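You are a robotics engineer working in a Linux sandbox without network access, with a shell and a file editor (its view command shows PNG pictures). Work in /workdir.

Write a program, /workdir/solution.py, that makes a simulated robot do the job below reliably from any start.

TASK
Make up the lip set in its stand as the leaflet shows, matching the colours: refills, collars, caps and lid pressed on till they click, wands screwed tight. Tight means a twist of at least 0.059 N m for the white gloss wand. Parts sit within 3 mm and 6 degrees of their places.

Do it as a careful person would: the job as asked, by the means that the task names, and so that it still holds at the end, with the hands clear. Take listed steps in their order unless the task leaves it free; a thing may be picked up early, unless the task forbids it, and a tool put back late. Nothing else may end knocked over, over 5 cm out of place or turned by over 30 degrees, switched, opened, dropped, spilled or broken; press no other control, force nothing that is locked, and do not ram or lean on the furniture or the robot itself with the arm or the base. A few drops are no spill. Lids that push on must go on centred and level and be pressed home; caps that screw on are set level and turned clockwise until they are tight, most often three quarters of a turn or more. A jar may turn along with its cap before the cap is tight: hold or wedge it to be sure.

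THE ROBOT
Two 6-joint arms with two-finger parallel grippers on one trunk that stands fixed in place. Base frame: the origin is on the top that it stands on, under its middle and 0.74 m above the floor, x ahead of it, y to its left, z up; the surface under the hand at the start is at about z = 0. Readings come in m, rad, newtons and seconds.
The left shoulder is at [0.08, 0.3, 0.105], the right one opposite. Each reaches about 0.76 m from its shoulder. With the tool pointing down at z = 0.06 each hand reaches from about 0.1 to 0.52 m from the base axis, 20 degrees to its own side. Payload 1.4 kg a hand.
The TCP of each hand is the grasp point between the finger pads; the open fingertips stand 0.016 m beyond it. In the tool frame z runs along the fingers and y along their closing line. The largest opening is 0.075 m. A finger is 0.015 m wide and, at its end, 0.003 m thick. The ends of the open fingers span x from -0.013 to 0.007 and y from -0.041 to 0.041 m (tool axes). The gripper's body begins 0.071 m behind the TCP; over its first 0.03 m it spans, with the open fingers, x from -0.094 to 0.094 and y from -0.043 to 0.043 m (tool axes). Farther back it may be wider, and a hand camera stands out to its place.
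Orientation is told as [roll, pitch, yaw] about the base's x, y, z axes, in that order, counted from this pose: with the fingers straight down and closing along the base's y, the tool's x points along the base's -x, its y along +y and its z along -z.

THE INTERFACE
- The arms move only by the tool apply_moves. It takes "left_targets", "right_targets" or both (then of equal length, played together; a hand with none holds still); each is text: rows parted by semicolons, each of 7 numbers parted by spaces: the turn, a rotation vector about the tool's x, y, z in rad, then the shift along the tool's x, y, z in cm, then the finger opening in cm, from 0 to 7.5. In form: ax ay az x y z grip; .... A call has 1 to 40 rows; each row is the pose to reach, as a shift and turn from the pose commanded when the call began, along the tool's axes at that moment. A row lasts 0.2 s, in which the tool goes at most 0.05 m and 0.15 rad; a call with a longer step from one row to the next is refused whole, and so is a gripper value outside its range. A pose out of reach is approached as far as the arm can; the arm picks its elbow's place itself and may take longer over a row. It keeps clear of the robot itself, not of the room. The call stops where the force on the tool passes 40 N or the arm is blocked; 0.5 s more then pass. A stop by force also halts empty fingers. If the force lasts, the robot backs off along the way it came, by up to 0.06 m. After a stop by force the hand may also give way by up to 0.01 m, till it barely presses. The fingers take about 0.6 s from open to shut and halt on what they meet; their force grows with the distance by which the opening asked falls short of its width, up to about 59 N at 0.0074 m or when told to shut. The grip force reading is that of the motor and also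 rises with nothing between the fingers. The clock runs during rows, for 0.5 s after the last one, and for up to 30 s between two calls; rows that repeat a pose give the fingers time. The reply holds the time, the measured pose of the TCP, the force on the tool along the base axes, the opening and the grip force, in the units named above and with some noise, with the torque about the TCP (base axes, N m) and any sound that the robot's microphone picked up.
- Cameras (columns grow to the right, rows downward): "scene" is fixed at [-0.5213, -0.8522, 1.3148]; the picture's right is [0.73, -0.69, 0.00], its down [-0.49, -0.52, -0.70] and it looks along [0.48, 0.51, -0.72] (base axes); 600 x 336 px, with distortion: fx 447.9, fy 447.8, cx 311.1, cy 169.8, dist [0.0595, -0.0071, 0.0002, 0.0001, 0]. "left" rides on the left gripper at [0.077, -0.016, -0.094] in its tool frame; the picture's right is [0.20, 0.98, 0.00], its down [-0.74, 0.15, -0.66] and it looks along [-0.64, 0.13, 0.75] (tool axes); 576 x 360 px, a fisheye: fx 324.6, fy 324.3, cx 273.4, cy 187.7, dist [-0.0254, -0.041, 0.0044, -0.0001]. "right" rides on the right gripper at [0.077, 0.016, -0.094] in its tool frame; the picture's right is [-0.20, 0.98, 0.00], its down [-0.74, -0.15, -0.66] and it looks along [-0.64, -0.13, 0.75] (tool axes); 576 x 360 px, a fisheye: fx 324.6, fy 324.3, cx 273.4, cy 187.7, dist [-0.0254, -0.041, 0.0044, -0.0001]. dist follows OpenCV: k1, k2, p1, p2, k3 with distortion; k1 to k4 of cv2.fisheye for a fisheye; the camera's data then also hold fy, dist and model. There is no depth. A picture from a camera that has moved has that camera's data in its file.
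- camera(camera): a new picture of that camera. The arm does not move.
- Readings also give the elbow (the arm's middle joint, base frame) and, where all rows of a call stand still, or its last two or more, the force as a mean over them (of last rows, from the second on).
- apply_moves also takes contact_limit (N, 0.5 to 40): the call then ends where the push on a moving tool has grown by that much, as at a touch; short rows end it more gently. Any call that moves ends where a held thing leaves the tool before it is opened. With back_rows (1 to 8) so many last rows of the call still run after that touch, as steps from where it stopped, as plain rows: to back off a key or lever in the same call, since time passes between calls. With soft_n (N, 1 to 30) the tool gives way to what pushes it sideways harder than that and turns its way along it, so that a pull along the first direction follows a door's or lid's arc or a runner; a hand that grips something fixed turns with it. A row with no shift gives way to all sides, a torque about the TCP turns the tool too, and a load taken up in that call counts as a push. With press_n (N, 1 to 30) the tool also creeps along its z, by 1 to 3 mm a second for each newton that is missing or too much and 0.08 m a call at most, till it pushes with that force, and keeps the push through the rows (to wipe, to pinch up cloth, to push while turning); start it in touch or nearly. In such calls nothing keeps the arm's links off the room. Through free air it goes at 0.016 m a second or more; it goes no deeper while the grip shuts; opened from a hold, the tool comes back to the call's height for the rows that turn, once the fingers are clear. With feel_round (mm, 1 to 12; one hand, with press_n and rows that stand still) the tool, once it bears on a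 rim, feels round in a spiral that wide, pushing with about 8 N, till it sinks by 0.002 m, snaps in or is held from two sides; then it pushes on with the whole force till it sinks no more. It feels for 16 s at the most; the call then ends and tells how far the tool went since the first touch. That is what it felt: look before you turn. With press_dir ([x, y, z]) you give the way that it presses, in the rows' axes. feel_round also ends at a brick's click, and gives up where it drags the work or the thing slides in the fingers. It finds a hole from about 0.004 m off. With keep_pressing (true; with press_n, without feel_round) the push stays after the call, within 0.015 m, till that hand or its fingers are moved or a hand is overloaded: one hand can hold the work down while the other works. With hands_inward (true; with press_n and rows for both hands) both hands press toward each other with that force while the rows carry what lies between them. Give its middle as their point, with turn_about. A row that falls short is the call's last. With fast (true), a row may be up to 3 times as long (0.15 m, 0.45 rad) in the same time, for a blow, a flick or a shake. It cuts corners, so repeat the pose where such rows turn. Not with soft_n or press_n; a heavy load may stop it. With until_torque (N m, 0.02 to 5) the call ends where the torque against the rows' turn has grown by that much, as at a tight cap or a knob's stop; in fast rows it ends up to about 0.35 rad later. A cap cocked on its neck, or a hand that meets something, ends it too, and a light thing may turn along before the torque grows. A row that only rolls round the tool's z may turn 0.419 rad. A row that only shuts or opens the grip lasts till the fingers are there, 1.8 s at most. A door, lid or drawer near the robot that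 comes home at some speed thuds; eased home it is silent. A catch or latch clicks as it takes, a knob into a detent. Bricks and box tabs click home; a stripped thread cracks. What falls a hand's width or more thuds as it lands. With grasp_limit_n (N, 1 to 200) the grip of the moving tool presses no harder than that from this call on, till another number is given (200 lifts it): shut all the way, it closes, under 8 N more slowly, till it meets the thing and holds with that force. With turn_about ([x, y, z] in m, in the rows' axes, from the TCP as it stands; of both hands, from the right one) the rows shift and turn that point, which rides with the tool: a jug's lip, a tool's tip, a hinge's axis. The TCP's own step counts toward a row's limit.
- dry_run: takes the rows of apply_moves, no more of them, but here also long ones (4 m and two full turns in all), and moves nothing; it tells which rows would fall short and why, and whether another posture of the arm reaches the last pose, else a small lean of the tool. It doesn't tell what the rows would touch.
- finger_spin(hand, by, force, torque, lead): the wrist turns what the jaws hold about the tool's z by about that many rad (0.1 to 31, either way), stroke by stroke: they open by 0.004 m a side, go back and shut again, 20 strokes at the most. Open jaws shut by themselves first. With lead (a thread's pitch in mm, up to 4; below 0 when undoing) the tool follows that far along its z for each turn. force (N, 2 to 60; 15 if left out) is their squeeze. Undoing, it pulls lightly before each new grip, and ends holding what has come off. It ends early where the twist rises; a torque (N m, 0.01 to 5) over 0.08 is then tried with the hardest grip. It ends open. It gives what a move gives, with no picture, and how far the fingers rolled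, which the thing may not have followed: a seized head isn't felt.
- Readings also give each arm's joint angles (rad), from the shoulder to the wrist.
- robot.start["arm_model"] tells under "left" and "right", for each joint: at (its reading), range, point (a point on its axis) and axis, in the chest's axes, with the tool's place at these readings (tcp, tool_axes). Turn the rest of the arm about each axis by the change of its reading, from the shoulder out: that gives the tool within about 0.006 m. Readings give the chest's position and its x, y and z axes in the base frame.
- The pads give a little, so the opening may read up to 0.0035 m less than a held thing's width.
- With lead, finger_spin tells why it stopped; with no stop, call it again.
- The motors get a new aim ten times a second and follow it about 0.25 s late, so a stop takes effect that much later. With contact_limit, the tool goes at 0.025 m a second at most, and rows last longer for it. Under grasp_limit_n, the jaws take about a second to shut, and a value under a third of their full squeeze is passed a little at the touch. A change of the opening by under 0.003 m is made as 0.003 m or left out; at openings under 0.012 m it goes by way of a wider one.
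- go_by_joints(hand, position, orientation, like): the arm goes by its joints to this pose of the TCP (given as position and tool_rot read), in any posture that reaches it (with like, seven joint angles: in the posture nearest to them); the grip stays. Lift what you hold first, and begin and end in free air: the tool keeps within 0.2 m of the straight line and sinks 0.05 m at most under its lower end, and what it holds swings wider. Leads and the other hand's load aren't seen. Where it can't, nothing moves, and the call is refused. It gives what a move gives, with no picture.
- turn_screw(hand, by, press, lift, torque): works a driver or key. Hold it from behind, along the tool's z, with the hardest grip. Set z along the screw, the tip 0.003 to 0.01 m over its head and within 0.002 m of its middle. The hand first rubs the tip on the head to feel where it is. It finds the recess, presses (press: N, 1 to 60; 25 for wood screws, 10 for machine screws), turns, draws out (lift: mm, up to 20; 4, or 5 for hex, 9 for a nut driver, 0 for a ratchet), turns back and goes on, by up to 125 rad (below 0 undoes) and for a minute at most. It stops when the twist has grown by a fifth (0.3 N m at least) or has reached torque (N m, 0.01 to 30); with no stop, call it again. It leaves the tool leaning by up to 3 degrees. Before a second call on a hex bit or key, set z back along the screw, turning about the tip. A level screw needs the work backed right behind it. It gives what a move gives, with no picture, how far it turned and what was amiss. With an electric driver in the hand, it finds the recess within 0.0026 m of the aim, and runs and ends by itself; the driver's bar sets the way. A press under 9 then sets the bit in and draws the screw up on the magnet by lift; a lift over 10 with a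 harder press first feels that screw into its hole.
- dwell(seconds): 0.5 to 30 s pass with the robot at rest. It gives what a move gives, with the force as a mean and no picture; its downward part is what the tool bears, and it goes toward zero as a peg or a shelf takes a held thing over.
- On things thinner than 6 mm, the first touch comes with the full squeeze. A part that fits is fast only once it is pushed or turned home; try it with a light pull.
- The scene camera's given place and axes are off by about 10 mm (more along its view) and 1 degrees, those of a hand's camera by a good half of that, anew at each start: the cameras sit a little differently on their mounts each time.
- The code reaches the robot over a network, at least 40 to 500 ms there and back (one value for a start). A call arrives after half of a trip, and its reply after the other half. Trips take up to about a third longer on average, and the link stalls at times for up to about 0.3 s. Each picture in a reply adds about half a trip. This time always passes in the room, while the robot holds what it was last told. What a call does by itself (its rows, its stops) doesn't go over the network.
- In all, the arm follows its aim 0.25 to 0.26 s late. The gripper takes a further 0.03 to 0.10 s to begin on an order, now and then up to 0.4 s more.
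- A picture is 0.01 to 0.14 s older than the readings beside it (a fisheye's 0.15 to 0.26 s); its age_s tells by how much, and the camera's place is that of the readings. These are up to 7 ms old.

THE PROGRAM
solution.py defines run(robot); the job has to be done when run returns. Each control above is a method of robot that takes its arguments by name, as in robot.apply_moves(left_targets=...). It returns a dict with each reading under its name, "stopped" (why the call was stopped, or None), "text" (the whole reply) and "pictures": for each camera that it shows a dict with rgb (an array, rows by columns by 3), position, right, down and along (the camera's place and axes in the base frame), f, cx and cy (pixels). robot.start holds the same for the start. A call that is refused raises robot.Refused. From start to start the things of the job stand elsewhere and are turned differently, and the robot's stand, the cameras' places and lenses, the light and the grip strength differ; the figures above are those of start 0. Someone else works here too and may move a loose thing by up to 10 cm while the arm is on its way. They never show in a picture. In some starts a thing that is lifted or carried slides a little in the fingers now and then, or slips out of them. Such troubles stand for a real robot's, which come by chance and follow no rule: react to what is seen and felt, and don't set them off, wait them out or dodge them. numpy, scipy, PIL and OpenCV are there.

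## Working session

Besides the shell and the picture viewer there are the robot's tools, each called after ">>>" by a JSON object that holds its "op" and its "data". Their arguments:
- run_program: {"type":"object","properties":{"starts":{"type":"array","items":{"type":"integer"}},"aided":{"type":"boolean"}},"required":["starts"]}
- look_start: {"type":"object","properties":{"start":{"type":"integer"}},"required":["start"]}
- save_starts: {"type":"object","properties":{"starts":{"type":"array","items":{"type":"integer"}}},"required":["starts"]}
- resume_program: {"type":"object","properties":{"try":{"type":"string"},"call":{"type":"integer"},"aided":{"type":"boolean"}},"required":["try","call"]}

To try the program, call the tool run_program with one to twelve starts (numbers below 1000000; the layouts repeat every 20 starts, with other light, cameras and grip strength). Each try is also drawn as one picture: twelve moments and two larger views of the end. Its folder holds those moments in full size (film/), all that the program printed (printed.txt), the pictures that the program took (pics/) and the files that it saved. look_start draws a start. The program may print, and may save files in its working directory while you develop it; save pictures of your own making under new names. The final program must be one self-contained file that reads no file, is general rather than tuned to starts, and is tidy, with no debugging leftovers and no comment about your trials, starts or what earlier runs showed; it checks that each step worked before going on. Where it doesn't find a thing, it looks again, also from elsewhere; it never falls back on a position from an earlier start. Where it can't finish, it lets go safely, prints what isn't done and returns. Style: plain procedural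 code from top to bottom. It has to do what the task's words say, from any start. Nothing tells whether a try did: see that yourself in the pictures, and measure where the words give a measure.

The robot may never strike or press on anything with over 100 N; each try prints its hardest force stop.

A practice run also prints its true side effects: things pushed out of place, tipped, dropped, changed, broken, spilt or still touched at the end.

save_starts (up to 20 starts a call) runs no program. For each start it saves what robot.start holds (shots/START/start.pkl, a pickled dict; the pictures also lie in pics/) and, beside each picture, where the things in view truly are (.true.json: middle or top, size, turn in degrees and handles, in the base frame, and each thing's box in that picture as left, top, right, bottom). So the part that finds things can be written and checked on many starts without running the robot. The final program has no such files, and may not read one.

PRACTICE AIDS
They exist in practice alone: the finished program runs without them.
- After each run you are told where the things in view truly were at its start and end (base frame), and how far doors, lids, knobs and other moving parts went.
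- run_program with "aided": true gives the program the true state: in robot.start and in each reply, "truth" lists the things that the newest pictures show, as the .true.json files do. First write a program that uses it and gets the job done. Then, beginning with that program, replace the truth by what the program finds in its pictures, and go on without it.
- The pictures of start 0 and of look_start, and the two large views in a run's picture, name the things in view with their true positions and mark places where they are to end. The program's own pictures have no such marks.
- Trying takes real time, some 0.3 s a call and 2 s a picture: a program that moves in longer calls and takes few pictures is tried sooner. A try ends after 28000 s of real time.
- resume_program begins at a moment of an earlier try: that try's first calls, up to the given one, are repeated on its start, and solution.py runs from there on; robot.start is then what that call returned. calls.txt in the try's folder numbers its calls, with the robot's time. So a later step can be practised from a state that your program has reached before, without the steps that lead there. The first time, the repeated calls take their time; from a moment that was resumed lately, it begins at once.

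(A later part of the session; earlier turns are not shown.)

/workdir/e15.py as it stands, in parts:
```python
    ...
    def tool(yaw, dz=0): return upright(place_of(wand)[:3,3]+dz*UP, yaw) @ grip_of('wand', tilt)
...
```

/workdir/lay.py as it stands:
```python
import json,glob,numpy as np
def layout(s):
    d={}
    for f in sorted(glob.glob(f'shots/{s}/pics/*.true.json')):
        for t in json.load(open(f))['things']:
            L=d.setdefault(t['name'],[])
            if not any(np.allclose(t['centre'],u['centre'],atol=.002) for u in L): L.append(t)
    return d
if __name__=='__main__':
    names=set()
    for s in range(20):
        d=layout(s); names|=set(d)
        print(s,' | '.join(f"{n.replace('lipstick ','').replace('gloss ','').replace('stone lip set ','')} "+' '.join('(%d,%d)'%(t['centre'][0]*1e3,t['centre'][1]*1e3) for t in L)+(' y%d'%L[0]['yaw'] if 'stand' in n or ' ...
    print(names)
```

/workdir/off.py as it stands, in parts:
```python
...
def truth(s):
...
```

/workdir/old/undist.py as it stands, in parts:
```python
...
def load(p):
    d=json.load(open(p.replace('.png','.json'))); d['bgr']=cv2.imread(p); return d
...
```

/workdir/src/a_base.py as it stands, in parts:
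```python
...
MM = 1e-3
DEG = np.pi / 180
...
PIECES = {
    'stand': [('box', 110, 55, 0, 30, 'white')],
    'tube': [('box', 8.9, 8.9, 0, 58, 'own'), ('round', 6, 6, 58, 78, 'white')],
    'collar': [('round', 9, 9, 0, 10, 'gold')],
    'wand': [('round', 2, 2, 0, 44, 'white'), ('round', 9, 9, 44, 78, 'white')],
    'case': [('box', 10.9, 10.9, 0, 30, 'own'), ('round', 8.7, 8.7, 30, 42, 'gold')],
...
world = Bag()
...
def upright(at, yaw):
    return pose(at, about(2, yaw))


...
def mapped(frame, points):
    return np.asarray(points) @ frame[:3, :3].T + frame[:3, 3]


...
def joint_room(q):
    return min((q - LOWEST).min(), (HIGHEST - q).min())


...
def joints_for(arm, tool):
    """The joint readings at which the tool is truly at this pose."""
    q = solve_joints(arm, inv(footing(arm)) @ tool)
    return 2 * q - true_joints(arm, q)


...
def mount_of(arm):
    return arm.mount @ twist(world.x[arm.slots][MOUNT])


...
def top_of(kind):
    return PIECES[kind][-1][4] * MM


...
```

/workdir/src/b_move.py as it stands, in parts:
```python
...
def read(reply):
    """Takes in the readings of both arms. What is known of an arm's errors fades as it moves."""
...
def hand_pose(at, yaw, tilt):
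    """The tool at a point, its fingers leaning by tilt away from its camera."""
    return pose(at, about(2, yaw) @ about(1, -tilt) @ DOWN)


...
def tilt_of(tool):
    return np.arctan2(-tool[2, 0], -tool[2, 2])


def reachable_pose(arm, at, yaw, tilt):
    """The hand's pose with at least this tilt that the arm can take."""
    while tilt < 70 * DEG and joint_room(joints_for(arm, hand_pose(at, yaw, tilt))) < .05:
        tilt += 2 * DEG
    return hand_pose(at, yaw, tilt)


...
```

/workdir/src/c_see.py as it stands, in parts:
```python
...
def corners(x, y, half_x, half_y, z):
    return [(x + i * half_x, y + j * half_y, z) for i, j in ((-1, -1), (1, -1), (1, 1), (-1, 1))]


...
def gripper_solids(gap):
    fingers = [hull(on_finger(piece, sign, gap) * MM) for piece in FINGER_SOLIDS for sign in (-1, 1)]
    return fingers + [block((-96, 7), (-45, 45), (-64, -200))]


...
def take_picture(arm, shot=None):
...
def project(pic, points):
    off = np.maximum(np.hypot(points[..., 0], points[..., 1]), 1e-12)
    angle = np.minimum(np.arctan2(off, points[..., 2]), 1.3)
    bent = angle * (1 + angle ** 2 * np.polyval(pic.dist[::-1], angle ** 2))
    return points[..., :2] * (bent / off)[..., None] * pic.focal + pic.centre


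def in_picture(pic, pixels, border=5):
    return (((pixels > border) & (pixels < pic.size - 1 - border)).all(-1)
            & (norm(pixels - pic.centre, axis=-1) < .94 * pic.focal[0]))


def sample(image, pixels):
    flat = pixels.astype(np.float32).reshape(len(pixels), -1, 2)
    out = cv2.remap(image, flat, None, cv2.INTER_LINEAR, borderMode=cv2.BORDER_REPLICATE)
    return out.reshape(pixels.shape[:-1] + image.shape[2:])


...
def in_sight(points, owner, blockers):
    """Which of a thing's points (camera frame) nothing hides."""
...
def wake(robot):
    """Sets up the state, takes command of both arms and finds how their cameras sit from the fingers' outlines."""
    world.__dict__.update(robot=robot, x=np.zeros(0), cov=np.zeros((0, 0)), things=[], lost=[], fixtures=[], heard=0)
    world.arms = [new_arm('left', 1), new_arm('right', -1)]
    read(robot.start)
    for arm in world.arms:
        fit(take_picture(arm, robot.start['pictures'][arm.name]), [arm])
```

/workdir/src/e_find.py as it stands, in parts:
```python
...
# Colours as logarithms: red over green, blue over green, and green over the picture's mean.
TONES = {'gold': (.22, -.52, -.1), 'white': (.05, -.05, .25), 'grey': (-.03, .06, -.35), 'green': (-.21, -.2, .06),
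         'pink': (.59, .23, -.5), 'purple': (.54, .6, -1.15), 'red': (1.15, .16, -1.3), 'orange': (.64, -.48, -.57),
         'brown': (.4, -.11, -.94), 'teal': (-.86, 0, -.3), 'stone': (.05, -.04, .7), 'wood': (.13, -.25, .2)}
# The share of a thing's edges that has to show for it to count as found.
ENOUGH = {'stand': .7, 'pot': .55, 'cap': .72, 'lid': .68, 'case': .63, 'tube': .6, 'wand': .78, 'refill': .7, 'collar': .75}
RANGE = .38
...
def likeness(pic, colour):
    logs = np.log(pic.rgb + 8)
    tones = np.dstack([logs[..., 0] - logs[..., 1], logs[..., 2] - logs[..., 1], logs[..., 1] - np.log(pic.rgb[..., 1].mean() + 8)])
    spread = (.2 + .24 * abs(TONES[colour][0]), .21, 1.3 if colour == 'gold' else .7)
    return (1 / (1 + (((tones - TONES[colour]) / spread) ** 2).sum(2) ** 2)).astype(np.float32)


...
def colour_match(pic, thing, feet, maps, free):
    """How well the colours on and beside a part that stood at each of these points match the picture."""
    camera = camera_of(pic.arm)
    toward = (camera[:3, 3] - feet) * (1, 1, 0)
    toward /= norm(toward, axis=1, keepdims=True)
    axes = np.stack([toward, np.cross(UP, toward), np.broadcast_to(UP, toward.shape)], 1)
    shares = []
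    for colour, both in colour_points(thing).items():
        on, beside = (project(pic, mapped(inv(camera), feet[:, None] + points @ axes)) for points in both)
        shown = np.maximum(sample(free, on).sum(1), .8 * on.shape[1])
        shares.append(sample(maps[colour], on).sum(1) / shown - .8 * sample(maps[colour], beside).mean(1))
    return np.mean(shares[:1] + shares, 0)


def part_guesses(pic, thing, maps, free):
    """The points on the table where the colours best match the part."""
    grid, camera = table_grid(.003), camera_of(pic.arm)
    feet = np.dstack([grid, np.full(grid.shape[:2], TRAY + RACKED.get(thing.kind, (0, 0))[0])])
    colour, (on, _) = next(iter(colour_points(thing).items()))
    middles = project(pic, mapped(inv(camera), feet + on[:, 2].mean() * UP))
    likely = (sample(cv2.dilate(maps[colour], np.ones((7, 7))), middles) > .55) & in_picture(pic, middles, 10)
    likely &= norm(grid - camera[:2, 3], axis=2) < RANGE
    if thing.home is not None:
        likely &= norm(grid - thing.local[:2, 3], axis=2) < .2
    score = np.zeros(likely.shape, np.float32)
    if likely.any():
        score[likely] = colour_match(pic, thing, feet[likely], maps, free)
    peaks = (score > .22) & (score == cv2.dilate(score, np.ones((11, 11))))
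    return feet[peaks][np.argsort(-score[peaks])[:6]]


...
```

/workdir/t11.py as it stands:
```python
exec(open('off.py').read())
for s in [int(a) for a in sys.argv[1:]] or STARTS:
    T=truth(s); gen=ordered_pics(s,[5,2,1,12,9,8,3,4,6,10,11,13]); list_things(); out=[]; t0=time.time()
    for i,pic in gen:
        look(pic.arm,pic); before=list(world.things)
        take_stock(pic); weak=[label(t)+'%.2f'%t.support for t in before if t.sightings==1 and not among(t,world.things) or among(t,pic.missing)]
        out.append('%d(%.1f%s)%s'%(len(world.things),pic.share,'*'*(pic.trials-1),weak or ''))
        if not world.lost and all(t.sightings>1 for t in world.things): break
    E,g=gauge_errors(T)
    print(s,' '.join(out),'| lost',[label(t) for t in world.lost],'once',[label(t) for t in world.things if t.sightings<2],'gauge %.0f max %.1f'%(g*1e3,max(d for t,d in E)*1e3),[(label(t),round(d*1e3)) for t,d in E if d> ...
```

View /workdir/v/a.png

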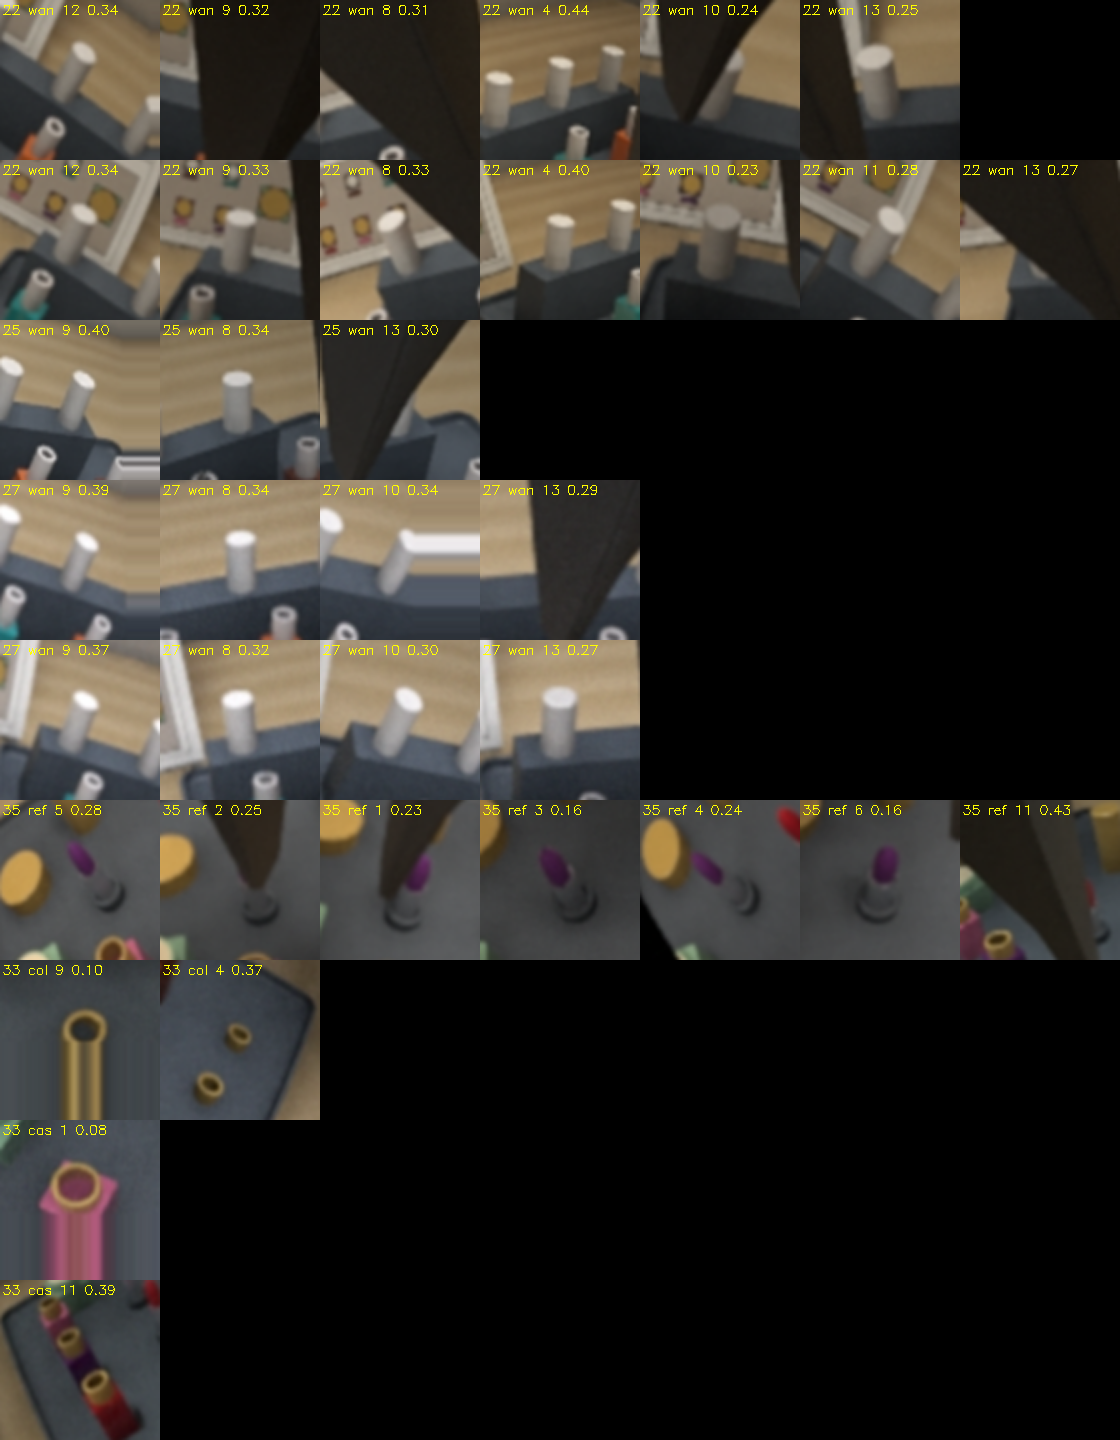

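```bash
cd /workdir && python - <<'E'
p='/workdir/src/e_find.py'; s=open(p).read()
s=s.replace("'grey': (-.03, .06, -.35)","'tray': (-.04, .06, -.55)")
s=s.replace("spread = (.2 + .24 * abs(TONES[colour][0]), .21, 1.3 if colour == 'gold' else .7)","spread = (.2 + .24 * abs(TONES[colour][0]), .15 if colour == 'white' else .21, 1.3 if colour in ('gold', 'tray') else .7)")
s=s.replace('''    return np.mean(shares[:1] + shares, 0)
''','''    radius = 1.4 * PIECES[thing.kind][-(thing.kind == 'wand')][1] * MM + .008
    around = [(radius * np.cos(turn), radius * np.sin(turn), thing.sunk_to * .8) for turn in np.linspace(-1.2, 1.2, 5)]
    ground = maps['tray'] if thing.kind == 'wand' else np.maximum(maps['tray'], maps['wood'])
    return np.mean(shares[:1] + shares, 0) * sample(ground, project(pic, mapped(inv(camera), feet[:, None] + around @ axes))).mean(1)
''').replace("peaks = (score > .22)","peaks = (score > .15)").replace("[:6]]","[:8]]")
s=s.replace("'wand': .78, 'refill': .7, 'collar': .75}","'wand': .72, 'refill': .58, 'collar': .72}")
open(p,'w').write(s)
E
python t11.py | cut -c1-400; python - <<'E'
exec(open('off.py').read())
st,C=pickle.load(open('runs/010_start20/calls.pkl','rb')); wake(Bag(start=st)); arm=world.arms[0]
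for out in (.1,.13,.16,.19):
    print(out,[round(joint_room(joints_for(arm,hand_pose(np.r_[arm.shoulder[:2]+[out,0],.19],0,t*DEG))),2) for t in (0,-10,-20,-30)])
E
```

```text
20 10(1.0) 12(0.9) 12(0.9) 16(0.9) 21(0.9) 21(0.9) | lost [] once [] gauge 6 max 1.7 [] 5s
21 10(1.0) 12(0.9) 12(0.9) 14(0.9) 20(0.9) 21(0.9) 21(0.9) 21(0.9) 21(0.9) 21(0.9) | lost [] once [] gauge 7 max 1.5 [] 7s
22 11(1.0) 12(0.9) 12(0.9) 19(0.9) 19(0.8) 19(0.8) 19(0.9) 19(0.9) 19(0.8) 21(0.9) 21(0.9) 21(0.9) | lost [] once [] gauge 3 max 1.9 [] 11s
23 10(1.0) 12(0.9) 12(0.9) 16(0.9) 20(0.8) 21(0.9) 21(0.9) 21(0.9) 21(0.8) 21(0.9) 21(0.9) 21(0.9) | lost [] once ['gold collar'] gauge 7 max 1.0 [] 7s
24 10(1.0) 12(0.8) 12(0.9) 13(0.9) 20(0.9) 21(0.9) 21(0.8) 21(0.9) 21(0.8) 21(0.9) 21(0.9) 21(0.9) | lost [] once [] gauge 6 max 2.9 [] 7s
25 9(1.0) 12(0.8) 12(0.8) 12(0.9) 20(0.9) 21(0.9) 21(0.8) 21(0.9) 21(0.9) 21(0.9) 21(0.9) 21(0.9) | lost [] once [] gauge 6 max 1.3 [] 7s
27 9(1.0) 12(0.8) 12(0.9) 12(0.9) 18(0.9) 20(0.9) 20(0.9) 20(0.9) 20(0.8) 20(0.9) 20(0.8) 21(0.9) | lost [] once ['brown tube'] gauge 4 max 1.7 [] 8s
28 9(1.0) 11(0.9) 11(0.9) 12(0.9) 17(0.9) 18(0.8) 18(0.9) 18(0.9) 18(0.9) 18(0.9) 19(0.9) 19(0.9) | lost ['gold collar', 'gold collar'] once ['gold collar', 'green pot'] gauge 5 max 2.1 [] 9s
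30 8(1.0) 9(0.9) 9(0.8) 13(1.0) 16(0.9) 16(0.9) 16(0.9) 17(0.9) 17(1.0) 17(1.0) 18(0.9) 18(0.9) | lost ['gold collar', 'pink case', 'green pot'] once ['gold collar', 'purple case'] gauge 10 max 1.3 [] 9s
33 7(1.0) 10(0.9) 10(0.8) 15(0.9) 16(0.8) 16(0.9) 16(0.9) 19(0.8) 19(0.8) 19(0.9) 19(0.8)['pink case0.31'] 19(0.9) | lost ['purple case', 'pink case'] once ['gold collar', 'gold collar', 'red case'] gauge 11 max 2.1 [] 7s
35 11(1.0) 11(0.8) 11(0.8) 17(0.8) 21(0.9) 21(0.9) 21(0.8) 21(0.9) 21(0.8) 21(0.9) | lost [] once [] gauge 8 max 1.2 [] 8s
36 8(1.0) 11(0.9) 12(0.9) 20(0.9) 21(0.8) 21(0.8) 21(0.9) | lost [] once [] gauge 13 max 2.3 [] 6s
0.1 [np.float64(-0.15), np.float64(-0.22), np.float64(-0.29), np.float64(-0.35)]
0.13 [np.float64(-0.1), np.float64(-0.19), np.float64(-0.27), np.float64(-0.35)]
0.16 [np.float64(-0.07), np.float64(-0.17), np.float64(-0.27), np.float64(-0.36)]
0.19 [np.float64(-0.05), np.float64(-0.17), np.float64(-0.28), np.float64(-0.39)]
```

```bash
cd /workdir && cat > t14.py <<'E'
exec(open('off.py').read())
st,C=pickle.load(open('runs/010_start20/calls.pkl','rb')); wake(Bag(start=st)); world.x[:]=0
pic=take_picture(world.arms[0],st['pictures']['left'])
parts=[(k,T) for s in range(20) for k,c,T in truth(s)]
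pts=[]
for k,T in parts:
    if k=='stand': pts.append(mapped(T,np.array(corners(0,0,95,40,30))*MM))
    else:
        r=PIECES[k][-1][1]*1.3+3; z0=43 if k=='wand' else 0; z1=top_of(k)/MM
        pts.append(mapped(upright(T[:3,3],0),np.array([(-r,-r,z0),(r,r,z0),(-r,r,z1),(r,-r,z1)])*MM))
pts=np.array(pts); K=np.array([k for k,T in parts]); V={}
for arm in world.arms:
  bl=[(None,mount_of(arm),gripper_solids(.075),None)]
  for out in (.16,.2,.25,.3):
    for inward in (-20,-5,10,25,40,55):
      for askew in (-70,-35,0,35,70):
        sw=-arm.side*inward*DEG; tool=reachable_pose(arm,np.r_[arm.shoulder[:2]+out*np.array([np.cos(sw),np.sin(sw)]),.17],sw-arm.side*askew*DEG,0)
        if tilt_of(tool)>25*DEG: continue
        cam=tool@arm.mount; p=mapped(inv(cam),pts.reshape(-1,3))
        ok=(in_picture(pic,project(pic,p),14)&in_sight(p,None,bl)).reshape(-1,4); d=norm(pts.mean(1)[:,:2]-cam[:2,3],axis=1)
        V[arm.name,out,inward,askew]=np.where(K=='stand',ok.sum(1)>=3,ok.all(1))&(d<.33)
cnt=np.zeros(len(K)); left={k:v for k,v in V.items() if k[0]=='left'}
for n in range(9):
    both={k:v.astype(int)+V[('right',)+k[1:]] for k,v in left.items()}
    gain={k:(.35**cnt-.35**(cnt+v)).sum() for k,v in both.items()}; k=max(gain,key=gain.get); cnt+=both[k]; del left[k]
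    print(k,'unseen',(cnt==0).sum(),'once',(cnt==1).sum(),'twice',(cnt==2).sum(),'stand l/r',V[k][K=='stand'].sum(),V[('right',)+k[1:]][K=='stand'].sum())
print(sorted(((int(v[K=='stand'].sum()+V[('right',)+k[1:]][K=='stand'].sum()),k) for k,v in V.items() if k[0]=='left'))[-5:])
E
python t14.py
```

```text
('left', 0.25, 40, -35) unseen 131 once 250 twice 39 stand l/r 7 13
('left', 0.2, -5, 35) unseen 34 once 176 twice 194 stand l/r 2 8
('left', 0.25, 25, 0) unseen 9 once 95 twice 150 stand l/r 5 16
('left', 0.25, 25, -35) unseen 3 once 46 twice 108 stand l/r 0 5
('left', 0.16, 10, 35) unseen 0 once 19 twice 90 stand l/r 1 8
('left', 0.25, -20, 70) unseen 0 once 6 twice 51 stand l/r 0 6
('left', 0.25, 10, -35) unseen 0 once 3 twice 19 stand l/r 0 2
('left', 0.25, 40, 0) unseen 0 once 0 twice 15 stand l/r 10 19
('left', 0.3, 10, -70) unseen 0 once 0 twice 4 stand l/r 0 0
[(30, ('left', 0.25, 55, -35)), (30, ('left', 0.25, 55, 0)), (30, ('left', 0.3, 40, 0)), (30, ('left', 0.3, 55, -35)), (34, ('left', 0.3, 55, 0))]
```

```bash
cd /workdir && ls && wc -l src/*.py && cat src/a_base.py
```

```text
body.py
cols.pkl
crop.py
e10.py
e11.py
e12.py
e13.py
e14.py
e15.py
e6.py
e7.py
e8.py
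e9.py
exlib.py
fingers.pkl
fingers.py
kin.py
lay.py
mk.sh
off.py
old
partba.py
pics
raw.py
rows.pkl
runs
sheet.py
shots
solution.py
src
standba.pkl
standba.py
start0
svy.pkl
t1.py
t10.py
t11.py
t12.py
t13.py
t14.py
t2.py
t3.py
t4.py
t5.py
t6.py
t7.py
t8.py
t9.py
tones.pkl
v
vis0.py
  338 src/a_base.py
  155 src/b_move.py
  346 src/c_see.py
  155 src/d_plan.py
   56 src/dev.py
  190 src/e_find.py
  242 src/f_work.py
    1 src/layouts.py
 1483 total
"""Makes up the lip set in its stand, in the order of the leaflet.

The hand cameras find the parts. One Kalman filter holds the places of all things together with
the errors of both arms and cameras, and every picture corrects it by the things' edges.
Lengths are in m and angles in rad, except in the tables marked mm.
"""
from itertools import permutations, product
from types import SimpleNamespace as Bag

import cv2
import numpy as np
from numpy.linalg import inv, norm
from scipy.spatial import ConvexHull
from scipy.spatial.transform import Rotation

MM = 1e-3
DEG = np.pi / 180
UP = np.array([0, 0, 1.])

# ---------------------------------------------------------------- the things (mm)

# Each kind is a stack of pieces: form, two half widths (box) or two radii (round), foot, top, colour.
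PIECES = {
    'stand': [('box', 110, 55, 0, 30, 'white')],
    'tube': [('box', 8.9, 8.9, 0, 58, 'own'), ('round', 6, 6, 58, 78, 'white')],
    'collar': [('round', 9, 9, 0, 10, 'gold')],
    'wand': [('round', 2, 2, 0, 44, 'white'), ('round', 9, 9, 44, 78, 'white')],
    'case': [('box', 10.9, 10.9, 0, 30, 'own'), ('round', 8.7, 8.7, 30, 42, 'gold')],
    'refill': [('round', 6.2, 6.2, 0, 28, 'grey'), ('round', 5.3, 5.3, 28, 37, 'own'),
               ('round', 5.3, 4.7, 37, 43, 'own'), ('round', 4.7, 2.7, 43, 47.5, 'own')],
    'cap': [('round', 11.45, 11.45, 0, 53, 'gold')],
    'pot': [('box', 18.9, 18.9, 0, 22, 'own'), ('round', 16.3, 16.3, 22, 30, 'own')],
    'lid': [('round', 19.9, 19.9, 0, 14, 'gold')],
}
BORES = {'tube': 3.4, 'collar': 6.3, 'case': 6.6, 'pot': 15}
COLOURS = {'tube': ('orange', 'brown', 'teal'), 'case': ('red', 'pink', 'purple'),
           'refill': ('red', 'pink', 'purple'), 'pot': ('green',)}
# The stand's pockets by colour: middle and width; its colour marks: middle.
POCKETS = {'orange': (-82, 28, 19.2), 'brown': (-30, 28, 19.2), 'teal': (22, 28, 19.2),
           'red': (-82, -28, 23.2), 'pink': (-30, -28, 23.2), 'purple': (22, -28, 23.2),
           'green': (80, 0, 39.2)}
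MARKS = list(product((-82, -30, 22), (12.5, -45.5)))
TRAY = 5 * MM
SQUARE = ('tube', 'case', 'pot')
# Where a part is gripped: the fingertips' height over its foot, and its width there.
GRIPS = {'tube': (42, 18), 'collar': (2.2, 18), 'wand': (60, 18), 'case': (21, 22), 'refill': (18, 12.6),
         'cap': (34, 23), 'pot': (13, 38), 'lid': (3.5, 40)}
# How a part goes onto its holder: the height of the holder's mouth, the way from there to the seat, the room
# its foot needs over the mouth, the lean (rad) with which it is set in, whether it goes round the mouth
# or into it, and whether it clicks home.
FITS = {kind: Bag(holder=holder, mouth=mouth * MM, depth=depth * MM, over=over * MM, lean=lean, ring=ring, clicks=clicks)
        for kind, (holder, mouth, depth, over, lean, ring, clicks) in {
            'tube': ('stand', 30, 24, 15, .12, False, False),
            'collar': ('tube', 78, 20, 15, .15, True, True),
            'wand': ('tube', 78, 52, 12, 0, False, False),
            'case': ('stand', 30, 16, 15, .11, False, False),
            'refill': ('case', 42, 12, 15, .15, False, True),
            'cap': ('case', 42, 12, 44, .08, True, True),
            'pot': ('stand', 30, 10, 15, .07, False, False),
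            'lid': ('pot', 30, 8, 15, .08, True, True)}.items()}

# ---------------------------------------------------------------- the robot

DOWN = np.diag([-1., 1., -1.])
AXES = (2, 1, 1, 1, 0, 2)
LINKS = np.array([[.02, 0, 0], [0, 0, .264], [.245, 0, .06], [0, 0, -.074], [0, 0, 0], [-.044, 0, -.1663]])
LOWEST = np.array([-2.58, -1.53, -1.15, -3.106, -1.535, -2.059])
HIGHEST = np.array([2.58, 2.05, 1.483, -.035, 1.535, 2.059])
STIFFNESS = np.array([80., 80., 80., 10., 10., 10.])
# How far the aim has to lead a joint against its friction, going down and going up.
LEAD = np.array([[-.006, -.024, -.018, -.016, -.015, -.018], [.007, .018, .013, .015, .015, .018]])
PLAY = np.array([3.7, 1.5, 1.5, 2.2, 2.2, 1.2]) * 1e-3
# The filter's entries for one arm.
FOOT, MOUNT, JOINTS, DRIFT = slice(0, 6), slice(6, 12), slice(12, 36), slice(30, 36)
DRIFT_SPREAD = .007
CRUISE = .19
PAD = np.array([-.003, 0, .011])
ARM_SPREAD = np.r_[.008, .008, .002, [.003] * 3, [.007] * 3, [.006] * 3,
                   [.015] * 3, [.04] * 3, [.012] * 6, PLAY * .5, [DRIFT_SPREAD] * 6]

world = Bag()


class Setback(Exception):
    """A step did not work."""


# ---------------------------------------------------------------- geometry

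def about(axis, angle):
    rot, i, j = np.eye(3), (axis + 1) % 3, (axis + 2) % 3
    rot[i, i] = rot[j, j] = np.cos(angle)
    rot[j, i], rot[i, j] = np.sin(angle), -np.sin(angle)
    return rot


def pose(at=(0, 0, 0), rot=np.eye(3)):
    out = np.eye(4)
    out[:3, :3], out[:3, 3] = rot, at
    return out


def upright(at, yaw):
    return pose(at, about(2, yaw))


def raised(frame, height):
    return pose((0, 0, height)) @ frame


def twist(six):
    return pose(six[3:], Rotation.from_rotvec(six[:3]).as_matrix())


def untwist(frame):
    return np.r_[Rotation.from_matrix(frame[:3, :3]).as_rotvec(), frame[:3, 3]]


def skew(v):
    return np.array([[0, -v[2], v[1]], [v[2], 0, -v[0]], [-v[1], v[0], 0]])


def adjoint(frame):
    out = np.zeros((6, 6))
    out[:3, :3] = out[3:, 3:] = frame[:3, :3]
    out[3:, :3] = skew(frame[:3, 3]) @ frame[:3, :3]
    return out


def mapped(frame, points):
    return np.asarray(points) @ frame[:3, :3].T + frame[:3, 3]


def yaw_of(frame):
    return np.arctan2(-frame[0, 1], frame[1, 1])


def lean_of(frame):
    return np.arccos(min(1., frame[2, 2]))


def wrapped(angle, period=2 * np.pi):
    return (angle + period / 2) % period - period / 2


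def hull(points):
    return np.unique(np.round(ConvexHull(points).equations, 7), axis=0)


def hides(planes, eye, points, margin):
    """Which points a convex solid, grown by margin, hides from the eye."""
    along = (points - eye) @ planes[:, :3].T
    cut = (margin - planes[:, :3] @ eye - planes[:, 3]) / np.where(along == 0, 1e-12, along)
    enter = np.where(along < 0, cut, -np.inf).max(1)
    leave = np.where(along >= 0, cut, np.inf).min(1)
    return (enter < leave) & (enter < 1) & (leave > 0)


# ---------------------------------------------------------------- kinematics

def chain(arm, q):
    """The tool's pose and the joints' screw axes."""
    rot, at, screws = np.eye(3), arm.shoulder, []
    for axis, link, angle in zip(AXES, LINKS, q):
        screws.append(np.r_[rot[:, axis], skew(at) @ rot[:, axis]])
        rot = rot @ about(axis, angle)
        at = at + rot @ link
    return pose(at, rot @ DOWN), np.array(screws).T


def solve_joints(arm, tool):
    rot = tool[:3, :3] @ DOWN
    wrist = tool[:3, 3] - rot @ LINKS[5] - arm.shoulder
    swing = np.arctan2(wrist[1], wrist[0])
    rest = about(2, -swing) @ rot
    pitch = np.arctan2(rest[0, 2], rest[2, 2])
    out = np.hypot(wrist[0], wrist[1]) - LINKS[0, 0] - LINKS[3, 2] * np.sin(pitch)
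    up = wrist[2] - LINKS[3, 2] * np.cos(pitch)
    upper, fore, span = LINKS[1, 2], norm(LINKS[2]), np.hypot(out, up)
    bend = np.arccos(np.clip((upper ** 2 + span ** 2 - fore ** 2) / (2 * upper * span), -1, 1))
    shoulder = np.pi / 2 - np.arctan2(up, out) - bend
    slope = np.arctan2(up - upper * np.cos(shoulder), out - upper * np.sin(shoulder))
    elbow = np.arctan2(LINKS[2, 2], LINKS[2, 0]) - slope - shoulder
    return np.array([swing, shoulder, elbow, pitch - shoulder - elbow,
                     -np.arcsin(rest[1, 2]), np.arctan2(rest[1, 0], rest[1, 1])])


def joint_room(q):
    return min((q - LOWEST).min(), (HIGHEST - q).min())


def joint_errors(arm, q):
    """Maps the filter's offsets, gains, plays and drifts to the errors of the joints."""
    return np.hstack([np.eye(6), np.diag(q - [0, .3, 0, -.5, 0, 0]), -np.diag(arm.side_of_play), np.eye(6)])


def footing(arm):
    return pose(arm.shoulder) @ twist(world.x[arm.slots][FOOT]) @ pose(-arm.shoulder)


def true_joints(arm, q):
    return q + joint_errors(arm, q) @ world.x[arm.slots][JOINTS]


def tool_of(arm):
    """Where the tool truly is."""
    return footing(arm) @ chain(arm, true_joints(arm, arm.q))[0]


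def joints_for(arm, tool):
    """The joint readings at which the tool is truly at this pose."""
    q = solve_joints(arm, inv(footing(arm)) @ tool)
    return 2 * q - true_joints(arm, q)


def levers(arm, point):
    """How a point that rides with the tool moves with each joint."""
    screws = chain(arm, true_joints(arm, arm.q))[1]
    return screws[3:] - skew(point) @ screws[:3]


def mount_of(arm):
    return arm.mount @ twist(world.x[arm.slots][MOUNT])


def camera_of(arm):
    return tool_of(arm) @ mount_of(arm)


# ---------------------------------------------------------------- the filter's state

def new_slots(spread):
    count = len(world.x)
    world.x = np.r_[world.x, np.zeros(len(spread))]
    world.cov = np.pad(world.cov, (0, len(spread)))
    world.cov[count:, count:] = np.diag(np.square(spread))
    return slice(count, len(world.x))


def new_arm(name, side):
    mount = twist(np.array({'left': [-.5993, -.4882, 1.3037, .077, -.016, -.094],
                            'right': [-.5148, -.6328, 1.6899, .077, .016, -.094]}[name]))
    arm = Bag(kind='arm', name=name, side=side, shoulder=np.array([.06, .3 * side, .105]), mount=mount,
              slots=new_slots(ARM_SPREAD), lead=LEAD.copy(), side_of_play=np.zeros(6),
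              q=None, aim=None, gap=.075, opening=.075, held=None)
    world.x[arm.slots][24:30] = PLAY
    return arm


def new_thing(kind, colour, place, spread):
    thing = Bag(kind=kind, colour=colour, slots=new_slots(np.zeros(6)), done=False, sunk_to=0., support=1., home=place)
    attach(thing, None, place, spread)
    world.things.append(thing)
    return thing


def top_of(kind):
    return PIECES[kind][-1][4] * MM


def label(thing):
    return f'{thing.colour} {thing.kind}'


def place_of(thing):
    if thing is None:
        return np.eye(4)
    if thing.kind == 'arm':
        return tool_of(thing)
    return place_of(thing.parent) @ local_of(thing)


def local_of(thing):
    return thing.local @ twist(world.x[thing.slots])


def attach(thing, parent, local, spread, pivot=None):
    """Lets a thing ride on a parent (None is the table), forgetting what was known of its place."""
    thing.parent, thing.local = parent, local
    world.x[thing.slots] = 0
    world.cov[thing.slots] = 0
    world.cov[:, thing.slots] = 0
    loosen(thing, spread, pivot)


def loosen(thing, spread, pivot=None):
    """Adds doubt to a thing's place: turns about and shifts along the axes of pivot (in its parent's frame)."""
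    to_own = np.eye(6) if pivot is None else adjoint(inv(local_of(thing)) @ pivot)
    world.cov[thing.slots, thing.slots] += to_own @ np.diag(np.square(spread)) @ to_own.T


def rides_on(thing, other):
    while thing is not None and thing is not other:
        thing = getattr(thing, 'parent', None)
    return thing is other


def motion_of(thing):
    """How a thing or tool moves in the room (as a twist) with each of the filter's entries."""
    if thing is None:
        return np.zeros((6, len(world.x)))
    if thing.kind == 'arm':
        out = motion_of(None)
        out[:, thing.slots][:, FOOT] = adjoint(pose(thing.shoulder))
        out[:, thing.slots][:, JOINTS] = chain(thing, true_joints(thing, thing.q))[1] @ joint_errors(thing, thing.q)
        return out
    out = motion_of(thing.parent)
    out[:, thing.slots] += adjoint(place_of(thing))
    return out


def motion_on(thing, other):
    """How a thing moves against another (as a twist in its own frame) with each of the filter's entries."""
    return adjoint(inv(place_of(thing))) @ (motion_of(thing) - motion_of(other))


def hand_over(thing, parent):
    """Lets a thing ride on another parent, keeping what is known of its place."""
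    change = np.eye(len(world.x))
    change[thing.slots] = motion_on(thing, parent)
    thing.parent, thing.local = parent, inv(place_of(parent)) @ place_of(thing)
    world.x[thing.slots] = 0
    world.cov = change @ world.cov @ change.T


def learn(slopes, shortfall, spread):
    """Takes in that some measures, with these slopes by the filter's entries, are greater by shortfall than thought."""
    gain = world.cov @ slopes.T @ inv(slopes @ world.cov @ slopes.T + np.diag(np.square(spread)))
    world.x = world.x + gain @ shortfall
    world.cov = world.cov - gain @ slopes @ world.cov


def motion_in_view(arm, things):
    """How each thing moves before the arm's camera with each of the filter's entries."""
    camera = camera_of(arm)
    own = motion_of(arm)
    own[:, arm.slots][:, MOUNT] += adjoint(camera)
    return [adjoint(inv(camera)) @ (motion_of(thing) - own) for thing in things]
```

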